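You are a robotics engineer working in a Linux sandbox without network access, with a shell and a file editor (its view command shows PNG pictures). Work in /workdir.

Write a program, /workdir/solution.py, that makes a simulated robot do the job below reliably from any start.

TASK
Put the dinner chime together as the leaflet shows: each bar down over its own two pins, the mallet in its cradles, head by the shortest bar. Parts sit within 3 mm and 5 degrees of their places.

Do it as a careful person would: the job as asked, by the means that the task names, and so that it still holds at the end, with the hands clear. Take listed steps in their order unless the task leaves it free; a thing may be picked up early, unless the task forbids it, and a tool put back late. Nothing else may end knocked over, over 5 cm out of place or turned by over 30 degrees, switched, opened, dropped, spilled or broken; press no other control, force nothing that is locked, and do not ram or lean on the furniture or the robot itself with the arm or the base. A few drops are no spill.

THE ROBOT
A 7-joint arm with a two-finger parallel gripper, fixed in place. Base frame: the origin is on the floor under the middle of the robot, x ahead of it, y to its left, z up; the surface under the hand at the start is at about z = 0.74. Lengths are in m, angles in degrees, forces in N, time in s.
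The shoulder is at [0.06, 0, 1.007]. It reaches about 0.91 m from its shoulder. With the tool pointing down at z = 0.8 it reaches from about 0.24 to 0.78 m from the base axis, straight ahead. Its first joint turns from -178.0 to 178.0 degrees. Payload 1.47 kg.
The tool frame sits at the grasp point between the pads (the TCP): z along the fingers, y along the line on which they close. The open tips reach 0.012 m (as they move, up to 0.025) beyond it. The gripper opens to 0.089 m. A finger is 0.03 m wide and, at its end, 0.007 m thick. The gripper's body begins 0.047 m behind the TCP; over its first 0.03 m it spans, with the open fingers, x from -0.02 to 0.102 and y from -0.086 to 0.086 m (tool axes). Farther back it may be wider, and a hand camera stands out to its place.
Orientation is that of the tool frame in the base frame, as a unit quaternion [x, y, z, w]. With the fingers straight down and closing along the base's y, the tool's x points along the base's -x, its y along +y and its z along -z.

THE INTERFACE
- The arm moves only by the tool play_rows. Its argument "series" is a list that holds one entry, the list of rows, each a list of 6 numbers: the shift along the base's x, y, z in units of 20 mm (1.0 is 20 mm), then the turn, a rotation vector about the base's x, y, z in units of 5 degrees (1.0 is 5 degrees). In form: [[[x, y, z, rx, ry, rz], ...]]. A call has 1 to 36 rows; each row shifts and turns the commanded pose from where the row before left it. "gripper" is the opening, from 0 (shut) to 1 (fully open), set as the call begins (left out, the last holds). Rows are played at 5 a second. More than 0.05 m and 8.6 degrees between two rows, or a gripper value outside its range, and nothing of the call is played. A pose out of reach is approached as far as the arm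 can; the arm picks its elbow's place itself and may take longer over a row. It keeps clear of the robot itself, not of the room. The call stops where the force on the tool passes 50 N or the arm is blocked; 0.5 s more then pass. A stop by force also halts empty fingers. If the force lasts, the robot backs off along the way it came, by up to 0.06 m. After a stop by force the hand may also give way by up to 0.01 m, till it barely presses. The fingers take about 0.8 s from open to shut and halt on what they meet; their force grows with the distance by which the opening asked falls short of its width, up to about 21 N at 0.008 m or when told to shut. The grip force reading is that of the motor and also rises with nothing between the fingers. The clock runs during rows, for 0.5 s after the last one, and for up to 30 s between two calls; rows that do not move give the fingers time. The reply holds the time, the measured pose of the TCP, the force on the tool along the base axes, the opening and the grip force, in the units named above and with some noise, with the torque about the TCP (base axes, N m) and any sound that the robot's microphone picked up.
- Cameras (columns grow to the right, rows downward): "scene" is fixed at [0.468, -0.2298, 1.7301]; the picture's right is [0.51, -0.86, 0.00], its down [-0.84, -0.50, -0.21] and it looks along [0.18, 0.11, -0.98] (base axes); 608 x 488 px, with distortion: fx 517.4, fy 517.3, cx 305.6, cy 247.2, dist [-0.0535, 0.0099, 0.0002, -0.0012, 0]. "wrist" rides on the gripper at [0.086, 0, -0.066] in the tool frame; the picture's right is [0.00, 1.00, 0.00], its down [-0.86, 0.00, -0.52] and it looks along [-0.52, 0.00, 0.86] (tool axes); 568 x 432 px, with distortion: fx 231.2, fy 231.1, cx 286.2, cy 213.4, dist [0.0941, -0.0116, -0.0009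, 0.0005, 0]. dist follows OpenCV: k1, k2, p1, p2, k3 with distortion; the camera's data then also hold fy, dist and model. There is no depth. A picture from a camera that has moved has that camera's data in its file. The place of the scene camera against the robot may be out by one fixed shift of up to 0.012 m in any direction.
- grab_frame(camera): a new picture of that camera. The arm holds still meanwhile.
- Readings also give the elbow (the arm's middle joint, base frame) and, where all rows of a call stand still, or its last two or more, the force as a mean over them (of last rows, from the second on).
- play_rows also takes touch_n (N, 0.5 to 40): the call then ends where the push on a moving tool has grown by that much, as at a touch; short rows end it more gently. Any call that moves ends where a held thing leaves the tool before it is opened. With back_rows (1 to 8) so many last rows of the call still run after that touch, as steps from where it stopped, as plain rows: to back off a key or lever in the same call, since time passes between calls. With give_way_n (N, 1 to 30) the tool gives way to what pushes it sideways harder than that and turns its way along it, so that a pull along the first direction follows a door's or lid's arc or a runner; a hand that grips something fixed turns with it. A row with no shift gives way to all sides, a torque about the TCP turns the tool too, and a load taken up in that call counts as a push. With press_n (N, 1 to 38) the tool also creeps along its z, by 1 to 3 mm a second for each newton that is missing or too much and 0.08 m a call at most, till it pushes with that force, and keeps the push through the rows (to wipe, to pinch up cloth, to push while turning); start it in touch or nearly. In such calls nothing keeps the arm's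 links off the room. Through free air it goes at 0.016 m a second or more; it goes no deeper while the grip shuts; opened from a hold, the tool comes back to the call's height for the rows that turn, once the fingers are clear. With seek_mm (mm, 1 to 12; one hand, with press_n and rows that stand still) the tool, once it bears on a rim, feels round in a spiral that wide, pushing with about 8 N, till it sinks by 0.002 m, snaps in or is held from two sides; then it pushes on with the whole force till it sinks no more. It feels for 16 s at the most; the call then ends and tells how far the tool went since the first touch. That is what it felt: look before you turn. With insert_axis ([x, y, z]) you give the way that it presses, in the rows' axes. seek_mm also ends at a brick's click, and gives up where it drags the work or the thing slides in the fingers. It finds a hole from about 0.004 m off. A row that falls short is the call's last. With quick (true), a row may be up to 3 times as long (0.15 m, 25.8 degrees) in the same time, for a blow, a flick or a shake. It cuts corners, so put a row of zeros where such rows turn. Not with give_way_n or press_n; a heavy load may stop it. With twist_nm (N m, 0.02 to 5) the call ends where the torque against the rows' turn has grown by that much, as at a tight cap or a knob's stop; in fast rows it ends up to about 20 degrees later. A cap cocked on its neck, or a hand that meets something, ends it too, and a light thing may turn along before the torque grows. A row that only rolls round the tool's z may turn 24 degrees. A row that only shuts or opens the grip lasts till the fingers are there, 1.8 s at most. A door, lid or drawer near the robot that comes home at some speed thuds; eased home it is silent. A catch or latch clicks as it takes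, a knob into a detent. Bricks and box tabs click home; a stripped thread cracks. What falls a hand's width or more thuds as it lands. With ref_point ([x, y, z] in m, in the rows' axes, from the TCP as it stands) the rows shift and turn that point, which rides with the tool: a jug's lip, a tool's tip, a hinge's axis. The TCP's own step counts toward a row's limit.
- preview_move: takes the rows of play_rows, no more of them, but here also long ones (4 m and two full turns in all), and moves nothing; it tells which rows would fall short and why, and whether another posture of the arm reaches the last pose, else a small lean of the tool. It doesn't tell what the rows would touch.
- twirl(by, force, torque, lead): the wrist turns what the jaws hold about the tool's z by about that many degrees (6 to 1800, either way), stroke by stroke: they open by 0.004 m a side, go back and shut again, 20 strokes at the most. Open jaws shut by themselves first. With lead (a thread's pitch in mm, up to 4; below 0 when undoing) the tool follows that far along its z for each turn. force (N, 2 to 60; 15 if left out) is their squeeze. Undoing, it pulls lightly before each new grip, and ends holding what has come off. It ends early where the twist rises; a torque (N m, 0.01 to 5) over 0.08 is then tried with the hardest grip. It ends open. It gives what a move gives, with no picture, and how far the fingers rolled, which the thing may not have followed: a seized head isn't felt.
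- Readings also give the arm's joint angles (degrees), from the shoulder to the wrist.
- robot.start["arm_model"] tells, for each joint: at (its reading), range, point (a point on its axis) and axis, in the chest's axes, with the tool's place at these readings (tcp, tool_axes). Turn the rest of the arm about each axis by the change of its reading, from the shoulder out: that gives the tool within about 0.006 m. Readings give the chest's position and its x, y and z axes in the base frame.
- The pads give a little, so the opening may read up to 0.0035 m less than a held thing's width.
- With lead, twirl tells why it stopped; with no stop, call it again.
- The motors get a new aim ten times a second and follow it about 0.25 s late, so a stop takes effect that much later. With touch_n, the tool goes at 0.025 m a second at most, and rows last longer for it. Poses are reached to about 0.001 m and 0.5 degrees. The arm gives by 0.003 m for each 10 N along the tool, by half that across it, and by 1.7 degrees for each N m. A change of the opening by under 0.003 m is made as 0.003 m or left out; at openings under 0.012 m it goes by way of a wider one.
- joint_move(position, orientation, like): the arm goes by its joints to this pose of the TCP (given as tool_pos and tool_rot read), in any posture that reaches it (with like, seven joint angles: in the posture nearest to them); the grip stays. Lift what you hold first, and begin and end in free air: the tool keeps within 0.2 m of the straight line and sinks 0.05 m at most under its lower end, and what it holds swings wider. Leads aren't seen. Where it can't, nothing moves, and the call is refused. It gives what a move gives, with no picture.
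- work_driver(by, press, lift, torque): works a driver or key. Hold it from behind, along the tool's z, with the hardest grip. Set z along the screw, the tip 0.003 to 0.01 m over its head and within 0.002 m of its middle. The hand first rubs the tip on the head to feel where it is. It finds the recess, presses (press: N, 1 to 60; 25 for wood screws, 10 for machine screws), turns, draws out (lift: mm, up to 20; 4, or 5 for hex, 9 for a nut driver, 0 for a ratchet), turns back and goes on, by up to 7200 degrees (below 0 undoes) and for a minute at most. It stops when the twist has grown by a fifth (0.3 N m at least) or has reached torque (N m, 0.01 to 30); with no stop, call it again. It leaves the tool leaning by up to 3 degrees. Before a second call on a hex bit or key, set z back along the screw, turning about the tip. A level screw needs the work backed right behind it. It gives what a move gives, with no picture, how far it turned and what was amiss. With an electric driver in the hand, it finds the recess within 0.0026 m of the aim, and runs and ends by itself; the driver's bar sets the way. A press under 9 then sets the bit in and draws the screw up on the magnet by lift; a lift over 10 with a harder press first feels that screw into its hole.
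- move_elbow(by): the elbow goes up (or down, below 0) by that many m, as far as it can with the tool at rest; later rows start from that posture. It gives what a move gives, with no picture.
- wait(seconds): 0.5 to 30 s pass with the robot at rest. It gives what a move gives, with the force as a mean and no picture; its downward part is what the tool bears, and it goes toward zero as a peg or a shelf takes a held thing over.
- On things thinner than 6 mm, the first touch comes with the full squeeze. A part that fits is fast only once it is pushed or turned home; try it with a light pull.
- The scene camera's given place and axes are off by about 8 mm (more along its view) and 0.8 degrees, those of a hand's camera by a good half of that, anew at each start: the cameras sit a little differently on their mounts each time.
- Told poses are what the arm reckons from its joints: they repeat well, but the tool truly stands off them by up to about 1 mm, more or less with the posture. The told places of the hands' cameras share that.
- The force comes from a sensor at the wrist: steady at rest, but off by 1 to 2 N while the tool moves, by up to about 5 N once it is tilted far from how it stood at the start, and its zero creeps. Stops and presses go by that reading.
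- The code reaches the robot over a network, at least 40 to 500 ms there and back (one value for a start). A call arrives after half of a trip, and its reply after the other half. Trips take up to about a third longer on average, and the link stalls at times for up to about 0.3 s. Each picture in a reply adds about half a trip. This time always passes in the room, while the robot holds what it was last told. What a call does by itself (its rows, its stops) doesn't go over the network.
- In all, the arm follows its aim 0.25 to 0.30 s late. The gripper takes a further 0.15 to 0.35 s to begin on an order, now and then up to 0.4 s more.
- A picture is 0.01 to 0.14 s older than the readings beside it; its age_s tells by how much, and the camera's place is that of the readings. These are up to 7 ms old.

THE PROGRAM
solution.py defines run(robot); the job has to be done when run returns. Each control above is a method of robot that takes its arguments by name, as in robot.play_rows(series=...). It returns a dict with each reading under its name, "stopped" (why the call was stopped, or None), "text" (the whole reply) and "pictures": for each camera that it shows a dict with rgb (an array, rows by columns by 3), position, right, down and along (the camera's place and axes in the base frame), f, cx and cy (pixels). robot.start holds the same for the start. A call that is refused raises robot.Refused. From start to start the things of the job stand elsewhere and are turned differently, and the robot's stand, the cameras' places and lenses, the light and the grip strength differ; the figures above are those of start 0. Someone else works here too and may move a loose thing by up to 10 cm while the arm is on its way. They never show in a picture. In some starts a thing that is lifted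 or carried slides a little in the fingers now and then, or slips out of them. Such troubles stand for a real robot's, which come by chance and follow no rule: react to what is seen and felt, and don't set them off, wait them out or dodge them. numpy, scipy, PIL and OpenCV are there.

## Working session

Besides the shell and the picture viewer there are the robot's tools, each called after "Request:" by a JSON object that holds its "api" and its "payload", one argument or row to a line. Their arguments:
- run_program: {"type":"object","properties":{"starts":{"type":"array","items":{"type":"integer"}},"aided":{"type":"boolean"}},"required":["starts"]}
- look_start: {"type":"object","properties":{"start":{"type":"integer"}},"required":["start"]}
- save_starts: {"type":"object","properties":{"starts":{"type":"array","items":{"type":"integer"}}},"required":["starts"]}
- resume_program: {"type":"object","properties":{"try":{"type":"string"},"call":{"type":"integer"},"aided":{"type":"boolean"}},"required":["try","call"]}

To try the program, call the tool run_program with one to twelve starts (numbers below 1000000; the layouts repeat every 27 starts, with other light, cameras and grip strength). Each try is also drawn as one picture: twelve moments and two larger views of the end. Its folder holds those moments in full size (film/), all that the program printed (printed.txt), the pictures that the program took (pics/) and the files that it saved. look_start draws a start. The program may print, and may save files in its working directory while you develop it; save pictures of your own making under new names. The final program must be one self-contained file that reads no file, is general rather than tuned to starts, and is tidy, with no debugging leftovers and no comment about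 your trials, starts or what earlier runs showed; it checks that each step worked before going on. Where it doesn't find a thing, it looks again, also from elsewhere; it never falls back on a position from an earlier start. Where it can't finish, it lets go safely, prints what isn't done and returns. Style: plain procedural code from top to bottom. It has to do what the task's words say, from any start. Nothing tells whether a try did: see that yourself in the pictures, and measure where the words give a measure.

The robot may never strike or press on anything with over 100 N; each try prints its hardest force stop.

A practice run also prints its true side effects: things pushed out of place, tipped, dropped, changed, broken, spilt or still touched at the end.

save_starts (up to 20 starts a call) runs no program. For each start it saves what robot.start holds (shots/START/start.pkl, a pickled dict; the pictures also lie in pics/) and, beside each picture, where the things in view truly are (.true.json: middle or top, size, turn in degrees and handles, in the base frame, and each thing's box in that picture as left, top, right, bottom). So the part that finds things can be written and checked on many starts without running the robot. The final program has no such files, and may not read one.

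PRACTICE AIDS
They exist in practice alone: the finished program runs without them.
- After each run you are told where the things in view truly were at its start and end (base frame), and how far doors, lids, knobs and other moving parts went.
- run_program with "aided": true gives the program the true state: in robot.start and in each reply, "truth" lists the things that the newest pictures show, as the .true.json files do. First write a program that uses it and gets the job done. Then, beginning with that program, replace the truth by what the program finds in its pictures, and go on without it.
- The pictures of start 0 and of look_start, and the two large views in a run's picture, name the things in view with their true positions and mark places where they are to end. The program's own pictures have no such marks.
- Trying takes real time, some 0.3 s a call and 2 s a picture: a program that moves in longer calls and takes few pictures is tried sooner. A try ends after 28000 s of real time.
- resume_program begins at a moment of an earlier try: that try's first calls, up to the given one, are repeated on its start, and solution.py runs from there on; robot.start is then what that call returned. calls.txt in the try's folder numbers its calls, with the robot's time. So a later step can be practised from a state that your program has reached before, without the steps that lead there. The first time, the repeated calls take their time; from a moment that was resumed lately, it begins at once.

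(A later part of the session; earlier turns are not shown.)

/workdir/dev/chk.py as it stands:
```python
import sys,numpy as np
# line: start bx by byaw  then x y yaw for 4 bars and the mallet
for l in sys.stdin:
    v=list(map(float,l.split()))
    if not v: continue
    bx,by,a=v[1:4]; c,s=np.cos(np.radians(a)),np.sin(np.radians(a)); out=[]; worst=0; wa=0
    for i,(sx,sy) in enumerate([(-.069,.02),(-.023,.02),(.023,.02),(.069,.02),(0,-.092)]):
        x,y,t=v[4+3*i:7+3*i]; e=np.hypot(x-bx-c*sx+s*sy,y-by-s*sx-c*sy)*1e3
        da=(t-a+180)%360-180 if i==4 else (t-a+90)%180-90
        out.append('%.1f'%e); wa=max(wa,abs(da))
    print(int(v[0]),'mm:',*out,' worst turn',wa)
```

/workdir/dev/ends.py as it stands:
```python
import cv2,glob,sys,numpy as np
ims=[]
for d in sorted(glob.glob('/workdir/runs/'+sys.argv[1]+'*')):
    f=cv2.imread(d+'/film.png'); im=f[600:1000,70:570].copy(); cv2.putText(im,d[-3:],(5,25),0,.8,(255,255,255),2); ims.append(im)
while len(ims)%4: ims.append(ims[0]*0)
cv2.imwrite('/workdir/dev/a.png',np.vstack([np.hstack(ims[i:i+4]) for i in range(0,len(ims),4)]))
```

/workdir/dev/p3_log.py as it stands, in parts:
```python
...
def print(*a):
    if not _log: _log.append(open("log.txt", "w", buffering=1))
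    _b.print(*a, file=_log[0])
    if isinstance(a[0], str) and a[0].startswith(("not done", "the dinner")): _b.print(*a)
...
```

View /workdir/dev/a.png

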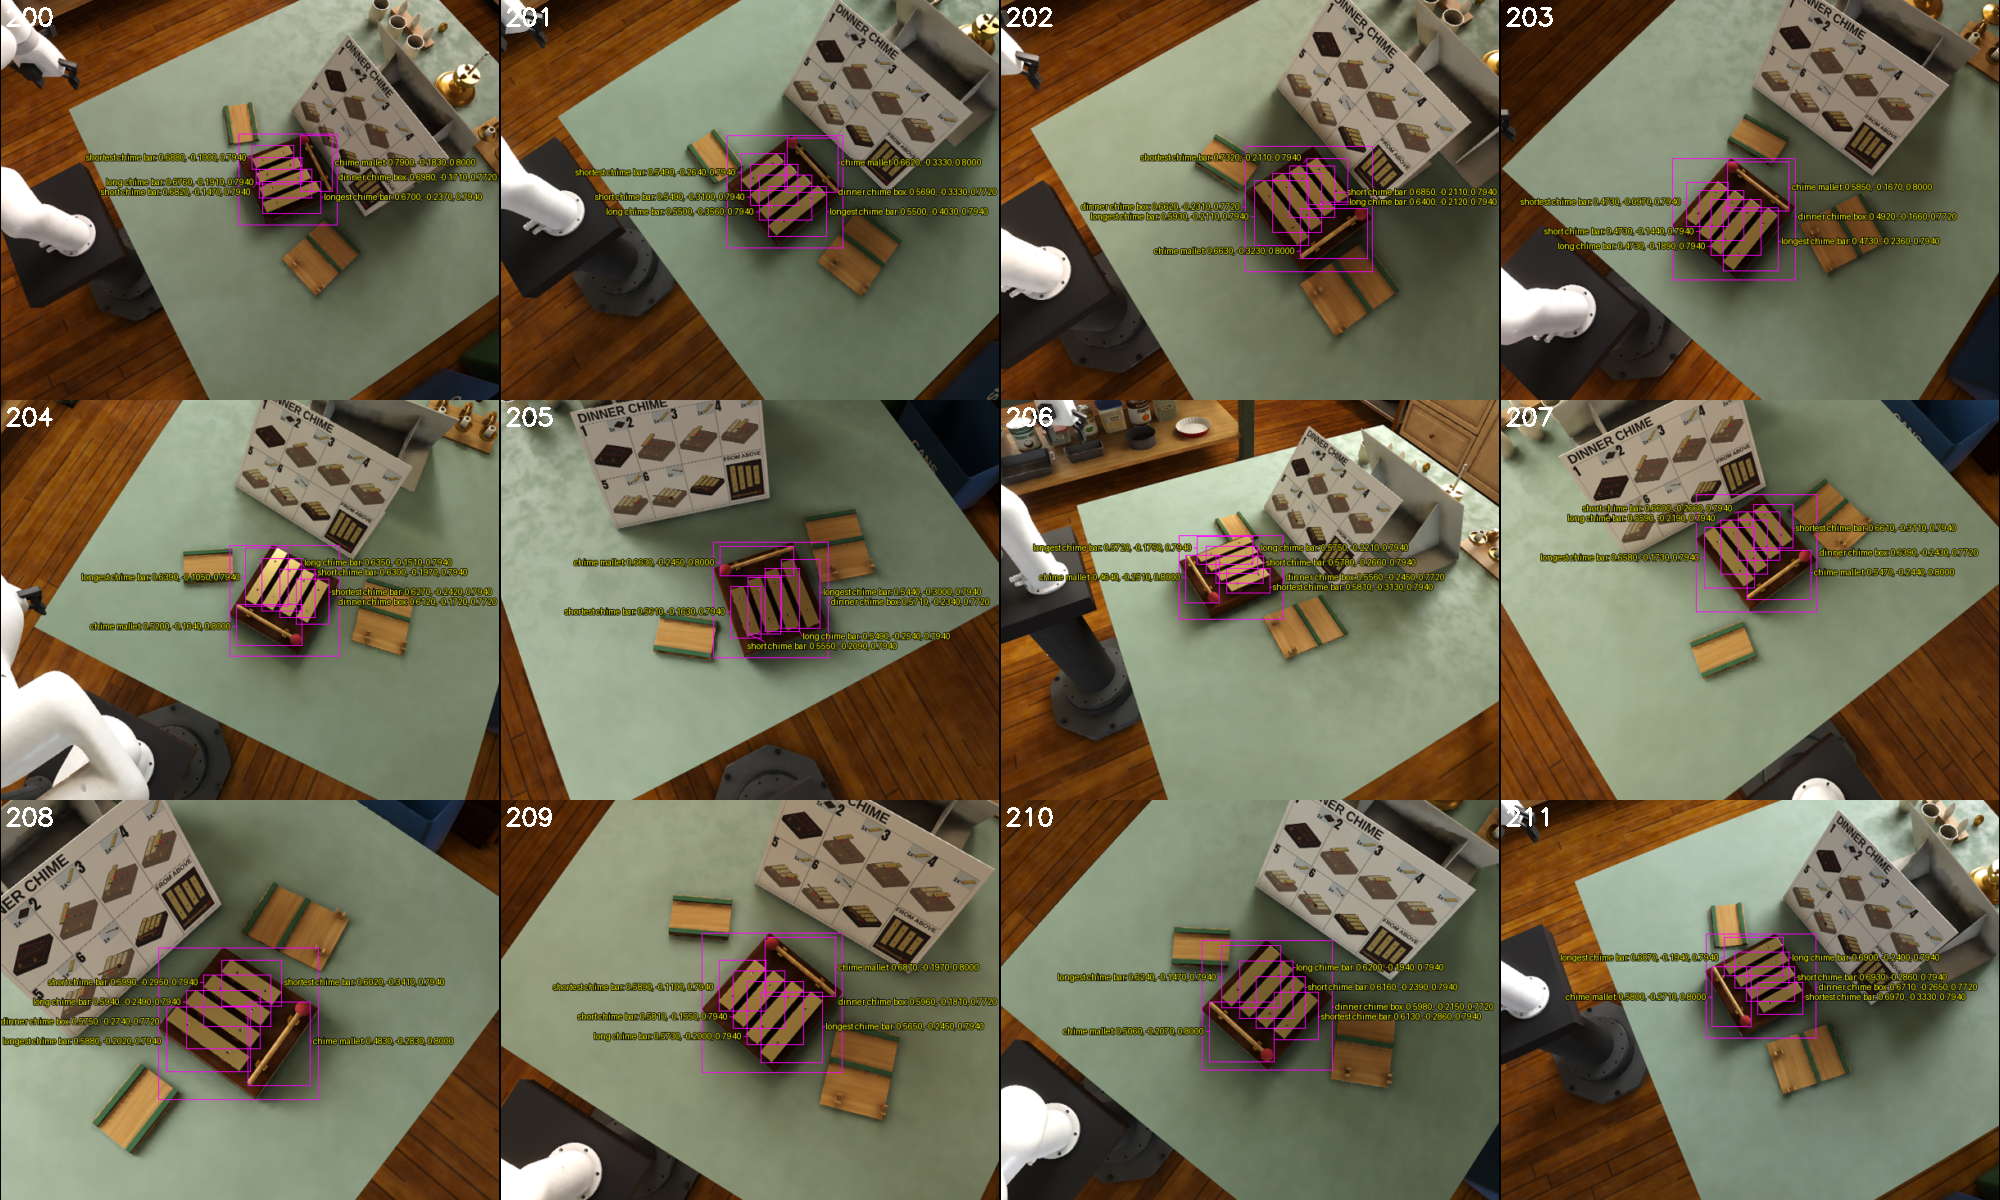

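Request:
{"api": "run_program", "payload": {
  "starts": [212,213,214,215,216,217,218,219,220,221,222,223]
}}

```text
start 212: the program ran to its end; ended at 268 s after 159 calls; force stops 0; side effects: none; picture: runs/022_start212/film.png
truly, at the start (base frame, m): dinner chime box middle [0.65, -0.211, 0.772], turned -91.0 degrees; longest chime bar middle [0.751, -0.476, 0.756], turned -57.0 degrees; long chime bar middle [0.685, -0.04, 0.756], turned -92.0 degrees; short chime bar middle [0.713, -0.417, 0.756], turned -57.0 degrees; shortest chime bar middle [0.687, 0.03, 0.756], turned -92.0 degrees; chime mallet middle [0.406, -0.326, 0.75], turned -106.0 degrees; left bar rest middle [0.686, -0.005, 0.746], turned -92.0 degrees
truly, at the end (base frame, m): dinner chime box middle [0.65, -0.211, 0.772], turned -91.0 degrees; longest chime bar middle [0.67, -0.141, 0.794], turned -91.0 degrees; long chime bar middle [0.671, -0.188, 0.794], turned -91.0 degrees; short chime bar middle [0.67, -0.233, 0.794], turned -91.0 degrees; shortest chime bar middle [0.67, -0.28, 0.794], turned -91.0 degrees; chime mallet middle [0.558, -0.209, 0.8], turned -91.0 degrees
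the dinner chime is together

start 213: the program ran to its end; ended at 308 s after 141 calls; force stops 1, the hardest at 50 N; side effects: none; picture: runs/022_start213/film.png
truly, at the start (base frame, m): dinner chime box middle [0.594, -0.183, 0.772], turned 7.0 degrees; longest chime bar middle [0.64, -0.43, 0.756], turned -90.0 degrees; long chime bar middle [0.502, 0.022, 0.756], turned -75.0 degrees; short chime bar middle [0.64, -0.36, 0.756], turned -90.0 degrees; shortest chime bar middle [0.484, 0.09, 0.756], turned -75.0 degrees; chime mallet middle [0.586, -0.604, 0.75], turned 118.0 degrees; left bar rest middle [0.493, 0.056, 0.746], turned -75.0 degrees; right bar rest middle [0.595, -0.395, 0.754], turned -90.0 degrees
truly, at the end (base frame, m): dinner chime box middle [0.594, -0.183, 0.772], turned 7.0 degrees; longest chime bar middle [0.523, -0.171, 0.794], turned -173.0 degrees; long chime bar middle [0.569, -0.166, 0.794], turned -173.0 degrees; short chime bar middle [0.614, -0.161, 0.794], turned -173.0 degrees; shortest chime bar middle [0.66, -0.154, 0.794], turned -173.0 degrees; chime mallet middle [0.604, -0.275, 0.8], turned 7.0 degrees; left bar rest middle [0.493, 0.056, 0.746], turned -75.0 degrees
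the dinner chime is together

start 214: the program ran to its end; ended at 263 s after 154 calls; force stops 0; side effects: none; picture: runs/022_start214/film.png
truly, at the start (base frame, m): dinner chime box middle [0.604, -0.187, 0.772], turned -83.0 degrees; longest chime bar middle [0.646, -0.469, 0.756], turned -99.0 degrees; long chime bar middle [0.654, 0.046, 0.756], turned -90.0 degrees; short chime bar middle [0.658, -0.399, 0.756], turned -99.0 degrees; shortest chime bar middle [0.654, 0.116, 0.756], turned -90.0 degrees; chime mallet middle [0.378, -0.434, 0.75], turned 135.0 degrees
truly, at the end (base frame, m): dinner chime box middle [0.604, -0.187, 0.772], turned -83.0 degrees; longest chime bar middle [0.616, -0.115, 0.794], turned -83.0 degrees; long chime bar middle [0.622, -0.161, 0.794], turned -83.0 degrees; short chime bar middle [0.628, -0.207, 0.794], turned -83.0 degrees; shortest chime bar middle [0.634, -0.253, 0.794], turned -83.0 degrees; chime mallet middle [0.513, -0.197, 0.8], turned -83.0 degrees
the shortest bar slipped out of the fingers
the dinner chime is together

start 215: the program ran to its end; ended at 233 s after 134 calls; force stops 0; side effects: none; picture: runs/022_start215/film.png
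truly, at the start (base frame, m): dinner chime box middle [0.617, -0.172, 0.772], turned -86.0 degrees; longest chime bar middle [0.642, -0.453, 0.756], turned -52.0 degrees; long chime bar middle [0.68, 0.031, 0.756], turned -65.0 degrees; short chime bar middle [0.599, -0.398, 0.756], turned -52.0 degrees; shortest chime bar middle [0.65, 0.095, 0.756], turned -65.0 degrees; chime mallet middle [0.54, -0.514, 0.763], turned -52.0 degrees; left bar rest middle [0.665, 0.063, 0.746], turned -65.0 degrees
truly, at the end (base frame, m): dinner chime box middle [0.617, -0.172, 0.772], turned -87.0 degrees; longest chime bar middle [0.633, -0.101, 0.794], turned -87.0 degrees; long chime bar middle [0.636, -0.148, 0.794], turned -86.0 degrees; short chime bar middle [0.638, -0.193, 0.794], turned -87.0 degrees; shortest chime bar middle [0.642, -0.24, 0.794], turned -87.0 degrees; chime mallet middle [0.525, -0.176, 0.8], turned -87.0 degrees
the dinner chime is together

start 216: the program ran to its end; ended at 272 s after 138 calls; force stops 0; side effects: none; picture: runs/022_start216/film.png
truly, at the start (base frame, m): dinner chime box middle [0.637, -0.178, 0.772], turned -91.0 degrees; longest chime bar middle [0.697, -0.474, 0.756], turned -86.0 degrees; long chime bar middle [0.683, 0.009, 0.756], turned -111.0 degrees; short chime bar middle [0.692, -0.404, 0.756], turned -86.0 degrees; shortest chime bar middle [0.708, 0.075, 0.756], turned -111.0 degrees; chime mallet middle [0.439, -0.37, 0.75], turned 79.0 degrees; right bar rest middle [0.649, -0.442, 0.754], turned -86.0 degrees
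truly, at the end (base frame, m): dinner chime box middle [0.637, -0.178, 0.772], turned -91.0 degrees; longest chime bar middle [0.659, -0.109, 0.794], turned -91.0 degrees; long chime bar middle [0.659, -0.155, 0.794], turned -91.0 degrees; short chime bar middle [0.657, -0.201, 0.794], turned -91.0 degrees; shortest chime bar middle [0.656, -0.248, 0.794], turned -91.0 degrees; chime mallet middle [0.546, -0.176, 0.8], turned -91.0 degrees
the dinner chime is together

start 217: the program ran to its end; ended at 251 s after 148 calls; force stops 0; side effects: none; picture: runs/022_start217/film.png
truly, at the start (base frame, m): dinner chime box middle [0.602, -0.194, 0.772], turned -93.0 degrees; longest chime bar middle [0.632, -0.468, 0.756], turned -101.0 degrees; long chime bar middle [0.667, 0.01, 0.756], turned -95.0 degrees; short chime bar middle [0.645, -0.4, 0.756], turned -101.0 degrees; shortest chime bar middle [0.673, 0.08, 0.756], turned -95.0 degrees; chime mallet middle [0.373, -0.378, 0.75], turned 73.0 degrees; left bar rest middle [0.67, 0.045, 0.746], turned -95.0 degrees; right bar rest middle [0.594, -0.426, 0.754], turned -101.0 degrees
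truly, at the end (base frame, m): dinner chime box middle [0.602, -0.194, 0.772], turned -93.0 degrees; longest chime bar middle [0.625, -0.126, 0.794], turned -93.0 degrees; long chime bar middle [0.623, -0.172, 0.794], turned -93.0 degrees; short chime bar middle [0.621, -0.218, 0.794], turned -93.0 degrees; shortest chime bar middle [0.619, -0.264, 0.794], turned -93.0 degrees; chime mallet middle [0.51, -0.19, 0.8], turned -93.0 degrees
the longest bar slipped out of the fingers
the dinner chime is together

start 218: the program ran to its end; ended at 288 s after 167 calls; force stops 0; side effects: none; picture: runs/022_start218/film.png
truly, at the start (base frame, m): dinner chime box middle [0.715, -0.226, 0.772], turned -88.0 degrees; longest chime bar middle [0.683, -0.494, 0.756], turned -98.0 degrees; long chime bar middle [0.654, -0.045, 0.756], turned -100.0 degrees; short chime bar middle [0.693, -0.424, 0.756], turned -98.0 degrees; shortest chime bar middle [0.666, 0.024, 0.756], turned -100.0 degrees; chime mallet middle [0.568, -0.461, 0.763], turned -98.0 degrees; left bar rest middle [0.66, -0.01, 0.746], turned -100.0 degrees; right bar rest middle [0.643, -0.452, 0.754], turned -98.0 degrees
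truly, at the end (base frame, m): dinner chime box middle [0.715, -0.226, 0.772], turned -88.0 degrees; longest chime bar middle [0.734, -0.156, 0.794], turned -88.0 degrees; long chime bar middle [0.735, -0.202, 0.794], turned -88.0 degrees; short chime bar middle [0.736, -0.247, 0.794], turned -88.0 degrees; shortest chime bar middle [0.738, -0.294, 0.794], turned -88.0 degrees; chime mallet middle [0.623, -0.229, 0.8], turned -88.0 degrees
the short bar slipped out of the fingers
the short bar slipped out of the fingers
the short bar slipped out of the fingers
the dinner chime is together

start 219: the program ran to its end; ended at 235 s after 134 calls; force stops 0; side effects: none; picture: runs/022_start219/film.png
truly, at the start (base frame, m): dinner chime box middle [0.651, -0.229, 0.772], turned -79.0 degrees; longest chime bar middle [0.627, -0.524, 0.756], turned -112.0 degrees; long chime bar middle [0.636, -0.037, 0.756], turned -80.0 degrees; short chime bar middle [0.653, -0.459, 0.756], turned -112.0 degrees; shortest chime bar middle [0.624, 0.032, 0.756], turned -80.0 degrees; chime mallet middle [0.523, -0.465, 0.763], turned -112.0 degrees
truly, at the end (base frame, m): dinner chime box middle [0.651, -0.229, 0.772], turned -79.0 degrees; longest chime bar middle [0.658, -0.158, 0.794], turned -79.0 degrees; long chime bar middle [0.667, -0.203, 0.794], turned -80.0 degrees; short chime bar middle [0.674, -0.248, 0.794], turned -79.0 degrees; shortest chime bar middle [0.684, -0.294, 0.794], turned -79.0 degrees; chime mallet middle [0.56, -0.246, 0.8], turned -79.0 degrees
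the dinner chime is together

start 220: the program ran to its end; ended at 225 s after 132 calls; force stops 0; side effects: none; picture: runs/022_start220/film.png
truly, at the start (base frame, m): dinner chime box middle [0.603, -0.185, 0.772], turned -85.0 degrees; longest chime bar middle [0.702, -0.429, 0.756], turned -85.0 degrees; long chime bar middle [0.602, 0.035, 0.756], turned -119.0 degrees; short chime bar middle [0.696, -0.36, 0.756], turned -85.0 degrees; shortest chime bar middle [0.635, 0.097, 0.756], turned -119.0 degrees; chime mallet middle [0.583, -0.425, 0.763], turned -85.0 degrees; left bar rest middle [0.619, 0.066, 0.746], turned -119.0 degrees
truly, at the end (base frame, m): dinner chime box middle [0.603, -0.185, 0.772], turned -85.0 degrees; longest chime bar middle [0.618, -0.114, 0.794], turned -85.0 degrees; long chime bar middle [0.622, -0.16, 0.794], turned -86.0 degrees; short chime bar middle [0.625, -0.205, 0.794], turned -85.0 degrees; shortest chime bar middle [0.628, -0.252, 0.794], turned -85.0 degrees; chime mallet middle [0.511, -0.192, 0.8], turned -85.0 degrees
the dinner chime is together

start 221: the program ran to its end; ended at 258 s after 148 calls; force stops 0; side effects: none; picture: runs/022_start221/film.png
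truly, at the start (base frame, m): dinner chime box middle [0.497, -0.173, 0.772], turned 177.0 degrees; longest chime bar middle [0.7, -0.462, 0.756], turned -82.0 degrees; long chime bar middle [0.652, 0.026, 0.756], turned -115.0 degrees; short chime bar middle [0.69, -0.393, 0.756], turned -82.0 degrees; shortest chime bar middle [0.682, 0.09, 0.756], turned -115.0 degrees; chime mallet middle [0.58, -0.464, 0.763], turned -82.0 degrees; left bar rest middle [0.667, 0.058, 0.746], turned -115.0 degrees
truly, at the end (base frame, m): dinner chime box middle [0.497, -0.173, 0.772], turned 177.0 degrees; longest chime bar middle [0.566, -0.197, 0.794], turned 177.0 degrees; long chime bar middle [0.52, -0.195, 0.794], turned 177.0 degrees; short chime bar middle [0.474, -0.193, 0.794], turned 177.0 degrees; shortest chime bar middle [0.427, -0.19, 0.794], turned 177.0 degrees; chime mallet middle [0.503, -0.081, 0.8], turned 177.0 degrees
the dinner chime is together

start 222: the program ran to its end; ended at 251 s after 141 calls; force stops 0; side effects: none; picture: runs/022_start222/film.png
truly, at the start (base frame, m): dinner chime box middle [0.53, -0.321, 0.772], turned -90.0 degrees; longest chime bar middle [0.624, -0.598, 0.756], turned -107.0 degrees; long chime bar middle [0.499, -0.143, 0.756], turned -99.0 degrees; short chime bar middle [0.645, -0.531, 0.756], turned -107.0 degrees; shortest chime bar middle [0.51, -0.074, 0.756], turned -99.0 degrees; chime mallet middle [0.358, -0.553, 0.75], turned 97.0 degrees; left bar rest middle [0.505, -0.108, 0.746], turned -99.0 degrees; right bar rest middle [0.592, -0.551, 0.754], turned -107.0 degrees; leaflet middle [0.839, -0.308, 0.873], turned -90.0 degrees
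truly, at the end (base frame, m): dinner chime box middle [0.53, -0.321, 0.772], turned -90.0 degrees; longest chime bar middle [0.551, -0.252, 0.794], turned -90.0 degrees; long chime bar middle [0.55, -0.297, 0.794], turned -90.0 degrees; short chime bar middle [0.55, -0.343, 0.794], turned -90.0 degrees; shortest chime bar middle [0.55, -0.39, 0.794], turned -91.0 degrees; chime mallet middle [0.437, -0.321, 0.8], turned -90.0 degrees
the dinner chime is together

start 223: the program ran to its end; ended at 251 s after 149 calls; force stops 0; side effects: none; picture: runs/022_start223/film.png
truly, at the start (base frame, m): dinner chime box middle [0.656, -0.132, 0.772], turned -86.0 degrees; longest chime bar middle [0.755, -0.393, 0.756], turned -72.0 degrees; long chime bar middle [0.699, 0.045, 0.756], turned -73.0 degrees; short chime bar middle [0.733, -0.326, 0.756], turned -72.0 degrees; shortest chime bar middle [0.678, 0.112, 0.756], turned -73.0 degrees; chime mallet middle [0.445, -0.274, 0.75], turned 127.0 degrees; left bar rest middle [0.688, 0.078, 0.746], turned -73.0 degrees
truly, at the end (base frame, m): dinner chime box middle [0.656, -0.132, 0.772], turned -86.0 degrees; longest chime bar middle [0.672, -0.061, 0.794], turned -86.0 degrees; long chime bar middle [0.675, -0.107, 0.794], turned -86.0 degrees; short chime bar middle [0.679, -0.153, 0.794], turned -86.0 degrees; shortest chime bar middle [0.682, -0.199, 0.794], turned -86.0 degrees; chime mallet middle [0.565, -0.138, 0.8], turned -86.0 degrees
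the dinner chime is together
```

```bash
cd /workdir && python3 dev/chk.py <<'E'
212 .65 -.211 -91 .67 -.141 -91 .671 -.188 -91 .67 -.233 -91 .67 -.28 -91 .558 -.209 -91
213 .594 -.183 7 .523 -.171 -173 .569 -.166 -173 .614 -.161 -173 .66 -.154 -173 .604 -.275 7
214 .604 -.187 -83 .616 -.115 -83 .622 -.161 -83 .628 -.207 -83 .634 -.253 -83 .513 -.197 -83
215 .617 -.172 -87 .633 -.101 -87 .636 -.148 -86 .638 -.193 -87 .642 -.24 -87 .525 -.176 -87
216 .637 -.178 -91 .659 -.109 -91 .659 -.155 -91 .657 -.201 -91 .656 -.248 -91 .546 -.176 -91
217 .602 -.194 -93 .625 -.126 -93 .623 -.172 -93 .621 -.218 -93 .619 -.264 -93 .51 -.19 -93
218 .715 -.226 -88 .734 -.156 -88 .735 -.202 -88 .736 -.247 -88 .738 -.294 -88 .623 -.229 -88
219 .651 -.229 -79 .658 -.158 -79 .667 -.203 -80 .674 -.248 -79 .684 -.294 -79 .56 -.246 -79
220 .603 -.185 -85 .618 -.114 -85 .622 -.16 -86 .625 -.205 -85 .628 -.252 -85 .511 -.192 -85
221 .497 -.173 177 .566 -.197 177 .52 -.195 177 .474 -.193 177 .427 -.19 177 .503 -.081 177
222 .53 -.321 -90 .551 -.252 -90 .55 -.297 -90 .55 -.343 -90 .55 -.39 -91 .437 -.321 -90
223 .656 -.132 -86 .672 -.061 -86 .675 -.107 -86 .679 -.153 -86 .682 -.199 -86 .565 -.138 -86
E
python3 dev/ends.py 022_; head -c 600 runs/022_start213/calls.txt; grep -n -i -E 'force|stop' runs/022_start213/calls.txt | cut -c1-260 | head -30; ls runs/022_start213/pics | head -8; grep -n -B12 -A3 "passed 50\|over 50\|50 N" runs/016_start104/log.txt | cut -c1-330 | head -40
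```

```text
212 mm: 1.8 0.7 1.4 1.3 0.4  worst turn 0
213 mm: 0.6 0.3 0.8 0.7 1.4  worst turn 0
214 mm: 1.2 1.2 1.4 1.7 1.3  worst turn 0
215 mm: 1.1 0.2 0.9 1.4 0.8  worst turn 1.0
216 mm: 0.9 1.6 0.5 0.7 1.1  worst turn 0
217 mm: 0.6 0.2 0.2 0.6 0.8  worst turn 0
218 mm: 1.5 0.9 1.3 0.7 0.2  worst turn 0
219 mm: 0.8 0.9 1.0 1.1 0.9  worst turn 1.0
220 mm: 1.2 1.1 1.2 0.9 1.1  worst turn 1.0
221 mm: 1.2 1.4 1.6 0.6 1.2  worst turn 0
222 mm: 1.0 1.0 1.0 0.0 1.0  worst turn 1.0
223 mm: 1.2 0.9 1.5 1.3 0.9  worst turn 0
1 6.2 s play_rows
2 6.6 s grab_frame
3 10.7 s play_rows
4 11.1 s grab_frame
5 15.2 s play_rows
6 15.7 s grab_frame
7 34.6 s play_rows
8 38.9 s joint_move
9 43.8 s play_rows
10 44.2 s grab_frame
11 50.2 s play_rows
12 50.6 s grab_frame
13 53.2 s play_rows
14 53.7 s grab_frame
15 56.7 s play_rows
16 57.1 s grab_frame
17 59.5 s play_rows
18 61.7 s play_rows
19 62.2 s grab_frame
20 64.6 s play_rows
21 68.8 s play_rows
22 69.2 s grab_frame
23 71.7 s play_rows
24 72.1 s grab_frame
25 74.6 s play_rows
26 76.0 s play_rows
27 76.4 s grab_frame
28 78.8 s play_rows
29 81.0 s play_rows
30 83.2 s play_rows000_scene.json
000_scene.png
000_wrist.json
000_wrist.png
003_wrist.json
003_wrist.png
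005_wrist.json
005_wrist.png
158-      TRUTH long chime bar ([0.67, -0.187, 0.813], -91.0, 1)
159-  measure_in_hand = True (-0.0038, 0.0003, 0.0178) tip -24.8 <0.6700 -0.1869 0.8144 | 179.4 -0.3 -0.0> (0.0s)
160-  update_box = True <0.6497 -0.2100 0.7400 | -90.5 0.0 0.0> (0.0s)
161-  off_seat = (0.0003, 0.0202)  (0.0s)
162-    #69 t156 rows7 {'touch_n': 3.0} <0.6668 -0.1870 0.8152 | -0.9 24.5 -0.2> F [-0.8, -0.8, 0.3] op 0.0319 J [-31, 31, 14, 111, 3, 15, -22] ["stopped in row 6: the force on the tool changed by as much as was asked; the commanded pose now lies on the row's line, as far along as the tool got"]
163-    #70 t158 rows6 {'touch_n': 3.0} <0.6668 -0.1870 0.8152 | -1.0 24.5 -0.1> F [-0.4, -0.8, 0.7] op 0.0319 J [-31, 31, 14, 111, 3, 15, -22] ["stopped in row 3: the force on the tool changed by as much as was asked; the commanded pose now lies on the row's line, as far along as the tool got"]
164-    #71 picture wrist
165-      TRUTH long chime bar ([0.671, -0.187, 0.796], -91.0, 1)
166-  measure_in_hand = True (-0.0038, -0.0000, 0.0178) tip -24.5 <0.6707 -0.1871 0.7974 | 179.3 -0.0 -0.2> (0.0s)
167-  update_box = True <0.6500 -0.2101 0.7401 | -90.5 0.0 0.0> (0.0s)
168-  off_seat = (0.0007, 0.0028)  (0.0s)
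169-  set_in = True  (0.2s)
170:    #72 t159 rows3 {'gripper': 0.45} <0.6668 -0.1866 0.8149 | -0.8 24.5 -0.1> F [-5.47, -2.53, 8.42] op 0.0364 J [-31, 32, 14, 111, 3, 15, -23] ['stops so far: 1, the hardest at 50 N', 'stopped in row 1: the force on the tool passed its limit at 50 N (the readings are from after the stop); the commanded pose is now the measu
171:    #73 t162 rows6 {} <0.6664 -0.1868 0.8548 | -1.0 24.6 -0.1> F [-0.56, -0.34, -1.39] op 0.0319 J [-32, 27, 14, 111, 4, 20, -22] ['stops so far: 1, the hardest at 50 N']
172-    #74 picture wrist
173-      TRUTH longest chime bar ([0.673, -0.143, 0.794], -91.0, 0)
174-      TRUTH long chime bar ([0.671, -0.187, 0.832], -91.0, 1)
175-  update_box = True <0.6504 -0.2111 0.7398 | -91.0 0.0 0.0> (0.0s)
176-  refit = None  (0.0s)
177-  is_seated = False  (0.0s)
178-  fit_part = False  (3.6s)
179->> fit_part (1, 1)
180:    #75 t164 rows6 {'gripper': 1.0} <0.6225 -0.2018 0.8806 | -19.5 25.0 -0.1> F [-0.67, -0.8, -0.07] op 0.0888 J [-22, 17, 3, 120, -2, 18, 1] ['stops so far: 1, the hardest at 50 N']
181-    #76 picture wrist
182-      TRUTH long chime bar ([0.659, -0.208, 0.806], -101.0, 90)
183-  update_box = True <0.6507 -0.2112 0.7399 | -91.0 0.0 0.0> (0.0s)
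184:    #77 t167 rows6 {'gripper': 1.0} <0.6403 -0.1862 0.8976 | -1.1 24.8 -0.1> F [-0.75, -0.49, 0.06] op 0.0888 J [-32, 18, 14, 116, 8, 23, -26] ['stops so far: 1, the hardest at 50 N']
185-    #78 picture wrist
186-  update_box = True <0.6506 -0.2111 0.7399 | -91.0 0.0 -0.0> (0.0s)
187-  find_parts = {2:<0.7140 -0.4197 0.7543 | -149.3 -2.7 1.5>, 3:<0.6861 0.0318 0.7557 | 179.2 -0.5 1.0>, 0:<0.6732 -0.1418 0.7946 | 179.0 -0.8 -5.1>}  (3.8s)
188:    #79 t173 rows6 {'gripper': 1.0} <0.6427 -0.1788 0.9297 | -16.7 25.1 0.1> F [-0.57, -0.67, 0.17] op 0.0888 J [-22, 14, 6, 115, -2, 26, 1] ['stops so far: 1, the hardest at 50 N']
189-    #80 picture wrist
190-  find_parts = {2:<0.7147 -0.4187 0.7544 | -146.7 0.6 0.2>, 3:<0.6862 0.0323 0.7543 | -1.0 0.4 -0.9>, 0:<0.6736 -0.1420 0.7952 | -0.9 1.4 4.1>}  (3.6s)
191-    #81 picture scene
192-  find_parts = {2:<0.7117 -0.4106 0.7722 | -146.5 0.1 0.0>, 4:<0.4009 -0.3233 0.7610 | -105.4 0.0 -0.0>}  (0.7s)
193:    #82 t181 rows10 {'gripper': 1.0} <0.5950 -0.3825 0.9098 | -35.4 24.9 0.2> F [-0.39, -0.92, 0.12] op 0.0888 J [-33, 24, -2, 104, 2, 27, -2] ['stops so far: 1, the hardest at 50 N']
194-    #83 picture wrist
195-  find_parts = {2:<0.7137 -0.4174 0.7561 | -146.6 2.7 5.7>}  (2.0s)
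196:    #84 t187 rows11 {'gripper': 1.0} <0.5914 -0.1419 0.9096 | -15.3 25.1 -0.1> F [-0.51, -0.27, -0.06] op 0.0888 J [-20, 6, 5, 130, -2, 19, 2] ['stops so far: 1, the hardest at 50 N']
197-    #85 picture wrist
```

View /workdir/dev/a.png

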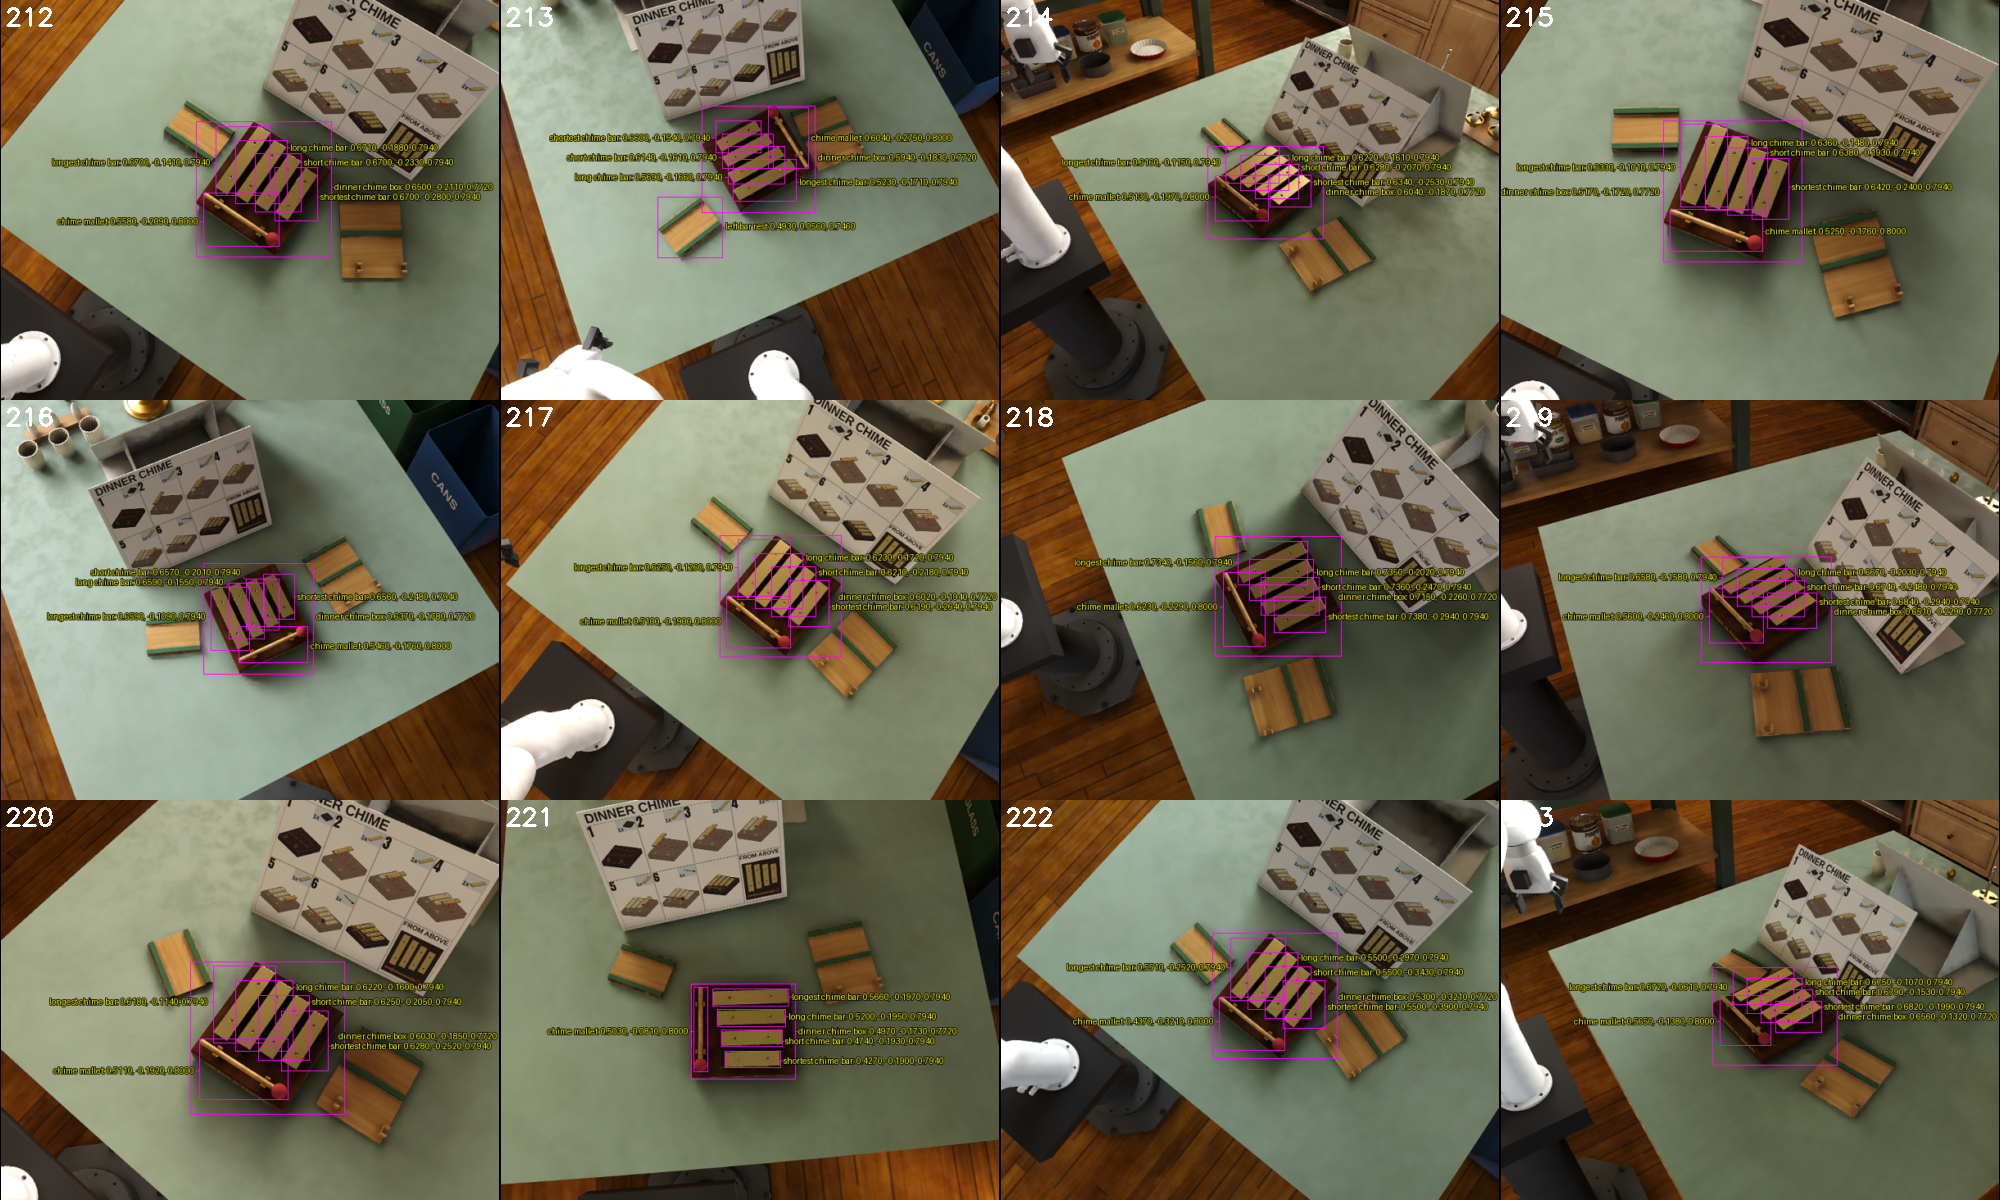

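```bash
cd /workdir && awk '{printf "%s:%s%s ", $1, $2, ($4=="grab_frame"?"P":($4=="play_rows"?"":$4))}' runs/022_start213/calls.txt; echo; ls runs/022_start213; cat runs/022_start213/printed.txt; cat runs/022_start213/pics/003_wrist.json | head -c 600
```

```text
1:6.2 2:6.6P 3:10.7 4:11.1P 5:15.2 6:15.7P 7:34.6 8:38.9joint_move 9:43.8 10:44.2P 11:50.2 12:50.6P 13:53.2 14:53.7P 15:56.7 16:57.1P 17:59.5 18:61.7 19:62.2P 20:64.6 21:68.8 22:69.2P 23:71.7 24:72.1P 25:74.6 26:76.0 27:76.4P 28:78.8 29:81.0 30:83.2 31:83.6P 32:87.5 33:91.7joint_move 34:95.7 35:96.2P 36:102.5 37:102.9P 38:105.5 39:106.0P 40:109.0 41:109.4P 42:111.8 43:114.0 44:114.5P 45:117.4 46:122.2 47:122.6P 48:125.0 49:125.5P 50:127.8 51:129.2 52:129.6P 53:132.0 54:134.0 55:136.2 56:136.6P 57:140.5 58:141.8joint_move 59:145.4 60:145.9P 61:150.9 62:153.5 63:153.9P 64:156.3 65:156.8P 66:159.8 67:160.2P 68:162.9 69:165.1 70:165.6P 71:168.0 72:172.2 73:172.7P 74:175.1 75:175.5P 76:177.9 77:179.4 78:179.8P 79:182.2 80:184.2 81:186.3 82:186.8P 83:190.6 84:193.1joint_move 85:196.5 86:197.0P 87:200.4 88:203.0 89:203.4P 90:205.9 91:206.3P 92:209.2 93:209.6P 94:211.8 95:214.0 96:214.5P 97:217.4 98:222.3 99:222.7P 100:225.5 101:225.9P 102:228.6 103:229.0P 104:231.4 105:232.9 106:233.3P 107:235.9 108:237.9 109:240.0 110:240.5P 111:244.3 112:245.7joint_move 113:250.5 114:250.9P 115:254.2 116:257.0 117:257.5P 118:260.4 119:260.8P 120:263.8 121:264.2P 122:266.6 123:268.8 124:269.3P 125:271.9 126:277.1 127:277.6P 128:280.0 129:280.4P 130:282.8 131:283.3P 132:285.8 133:287.2 134:287.6P 135:290.0 136:292.0 137:294.2 138:294.6P 139:301.5 140:302.0P 141:307.7 
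calls.txt
film
film.png
pics
printed.txt
solution.py
the dinner chime is together
{"position": [0.6217, -0.1958, 0.956], "right": [-0.9247, -0.3806, -0.0016], "down": [-0.3786, 0.9192, 0.1085], "along": [-0.0398, 0.1009, -0.9941], "f": 231.2, "cx": 286.2, "cy": 213.4, "fy": 231.1, "dist": [0.0941, -0.0116, -0.0009, 0.0005, 0], "model": "radial", "age_s": 0.043}
```

```bash
cd /workdir && cmp solution.py dev/final_021.py && cat > solution.py <<'E'
def run(robot):
    print([l[:160] for l in robot.start["text"].split("\n") if "stop" in l or l.startswith(("tool_pos", "ft_force", "opening", "joint a"))])
E
```

```text
(no output)
```

Request:
{"api": "resume_program", "payload": {
  "try": "runs/022_start213",
  "call": 71
}}

```text
start 213: the program ran to its end; ended at 168 s after 0 calls; force stops 0; side effects: chime bar2 is still touched; picture: runs/023_start213/film.png
truly, at the start (base frame, m): dinner chime box middle [0.594, -0.183, 0.772], turned 7.0 degrees; longest chime bar middle [0.64, -0.43, 0.756], turned -90.0 degrees; long chime bar middle [0.502, 0.022, 0.756], turned -75.0 degrees; short chime bar middle [0.64, -0.36, 0.756], turned -90.0 degrees; shortest chime bar middle [0.484, 0.09, 0.756], turned -75.0 degrees; chime mallet middle [0.586, -0.604, 0.75], turned 118.0 degrees; left bar rest middle [0.493, 0.056, 0.746], turned -75.0 degrees; right bar rest middle [0.595, -0.395, 0.754], turned -90.0 degrees
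truly, at the end (base frame, m): dinner chime box middle [0.594, -0.183, 0.772], turned 7.0 degrees; longest chime bar middle [0.523, -0.171, 0.794], turned -173.0 degrees; long chime bar middle [0.569, -0.166, 0.794], turned -173.0 degrees; short chime bar middle [0.64, -0.361, 0.83], turned -90.0 degrees; shortest chime bar middle [0.484, 0.09, 0.756], turned -75.0 degrees; chime mallet middle [0.586, -0.604, 0.75], turned 118.0 degrees; right bar rest middle [0.595, -0.395, 0.754], turned -90.0 degrees; leaflet middle [0.88, -0.205, 0.873], turned -95.0 degrees
['tool_pos: [0.6367, -0.361, 0.8534]', 'ft_force: [0.3, -0.1, -0.7]', 'opening: 0.032', 'joint angles: [-35.1, 35.1, 0.6, 94.6, 27.4, 31.8, -55.4]']
```

View /workdir/runs/022_start213/film.png

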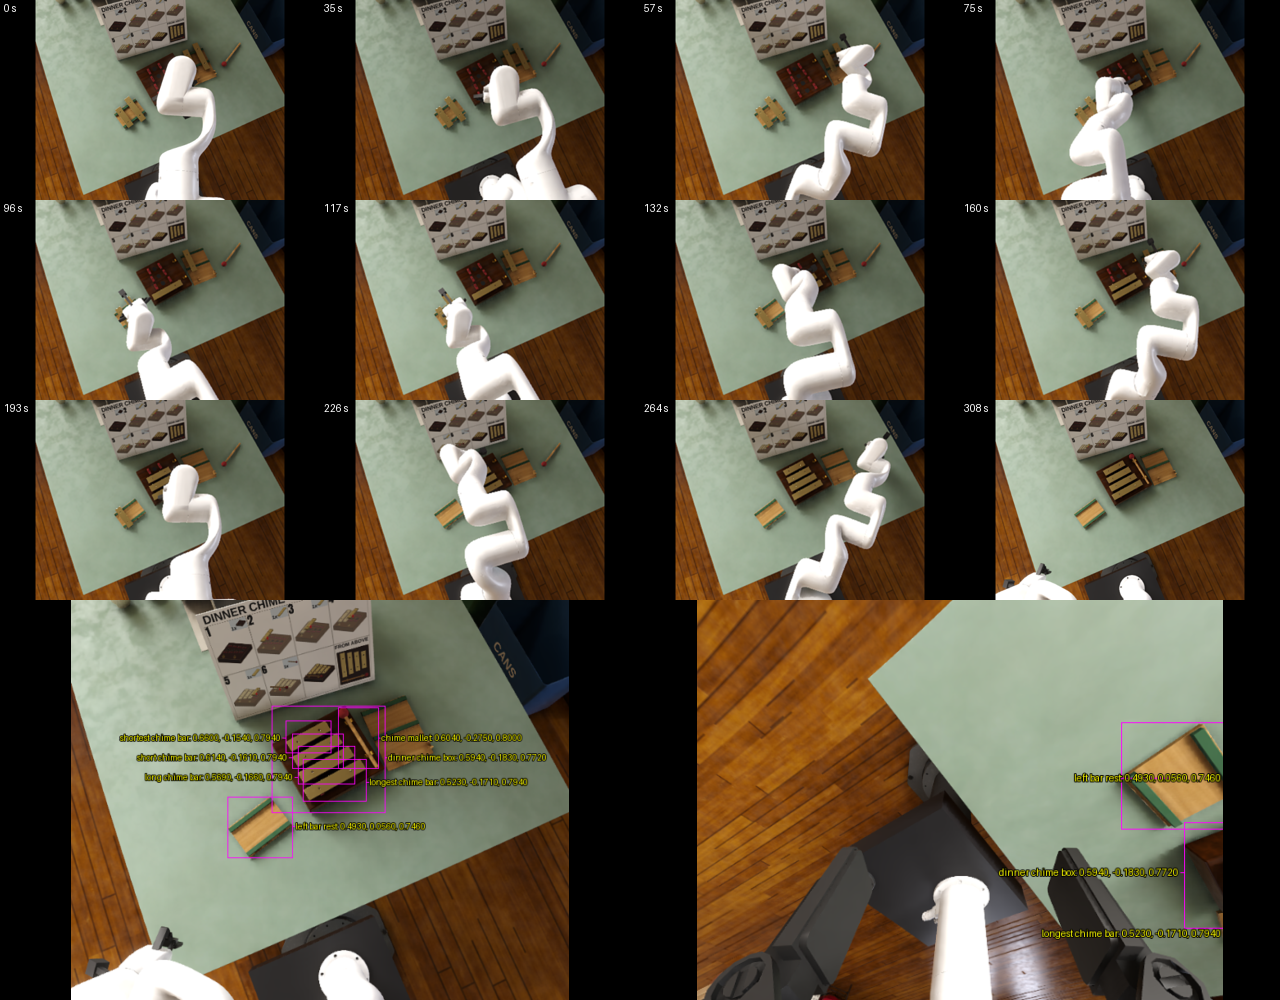

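Request:
{"api": "resume_program", "payload": {
  "try": "runs/022_start213",
  "call": 109
}}

```text
start 213: the program ran to its end; ended at 240 s after 0 calls; force stops 0; side effects: none; picture: runs/024_start213/film.png
truly, at the start (base frame, m): dinner chime box middle [0.594, -0.183, 0.772], turned 7.0 degrees; longest chime bar middle [0.64, -0.43, 0.756], turned -90.0 degrees; long chime bar middle [0.502, 0.022, 0.756], turned -75.0 degrees; short chime bar middle [0.64, -0.36, 0.756], turned -90.0 degrees; shortest chime bar middle [0.484, 0.09, 0.756], turned -75.0 degrees; chime mallet middle [0.586, -0.604, 0.75], turned 118.0 degrees; left bar rest middle [0.493, 0.056, 0.746], turned -75.0 degrees; right bar rest middle [0.595, -0.395, 0.754], turned -90.0 degrees
truly, at the end (base frame, m): dinner chime box middle [0.594, -0.183, 0.772], turned 7.0 degrees; longest chime bar middle [0.523, -0.171, 0.794], turned -173.0 degrees; long chime bar middle [0.569, -0.166, 0.794], turned -173.0 degrees; short chime bar middle [0.615, -0.161, 0.794], turned -173.0 degrees; shortest chime bar middle [0.66, -0.155, 0.794], turned -174.0 degrees; chime mallet middle [0.586, -0.604, 0.75], turned 118.0 degrees; leaflet middle [0.88, -0.205, 0.873], turned -95.0 degrees; right bar rest middle [0.595, -0.395, 0.754], turned -90.0 degrees; left bar rest middle [0.493, 0.056, 0.746], turned -75.0 degrees
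['tool_pos: [0.6601, -0.1511, 0.8579]', 'ft_force: [0.0, 0.0, 0.2]', 'opening: 0.0404', 'joint angles: [-13.4, 31.6, 6.9, 95.1, -32.9, 52.2, 96.2]']
```

Request:
{"api": "resume_program", "payload": {
  "try": "runs/022_start213",
  "call": 141
}}

```text
start 213: the program ran to its end; ended at 307 s after 0 calls; force stops 0; side effects: none; picture: runs/025_start213/film.png
truly, at the start (base frame, m): dinner chime box middle [0.594, -0.183, 0.772], turned 7.0 degrees; longest chime bar middle [0.64, -0.43, 0.756], turned -90.0 degrees; long chime bar middle [0.502, 0.022, 0.756], turned -75.0 degrees; short chime bar middle [0.64, -0.36, 0.756], turned -90.0 degrees; shortest chime bar middle [0.484, 0.09, 0.756], turned -75.0 degrees; chime mallet middle [0.586, -0.604, 0.75], turned 118.0 degrees; left bar rest middle [0.493, 0.056, 0.746], turned -75.0 degrees; right bar rest middle [0.595, -0.395, 0.754], turned -90.0 degrees
truly, at the end (base frame, m): dinner chime box middle [0.594, -0.183, 0.772], turned 7.0 degrees; longest chime bar middle [0.523, -0.171, 0.794], turned -173.0 degrees; long chime bar middle [0.569, -0.166, 0.794], turned -173.0 degrees; short chime bar middle [0.615, -0.161, 0.794], turned -173.0 degrees; shortest chime bar middle [0.66, -0.155, 0.794], turned -174.0 degrees; chime mallet middle [0.552, -0.389, 0.755], turned 35.0 degrees; left bar rest middle [0.493, 0.056, 0.746], turned -75.0 degrees
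['tool_pos: [0.2575, 0.1959, 0.9851]', 'ft_force: [0.0, 0.2, 0.1]', 'opening: 0.0888', 'joint angles: [-10.1, -36.8, 36.7, 138.1, 27.6, 89.7, -73.0]']
```

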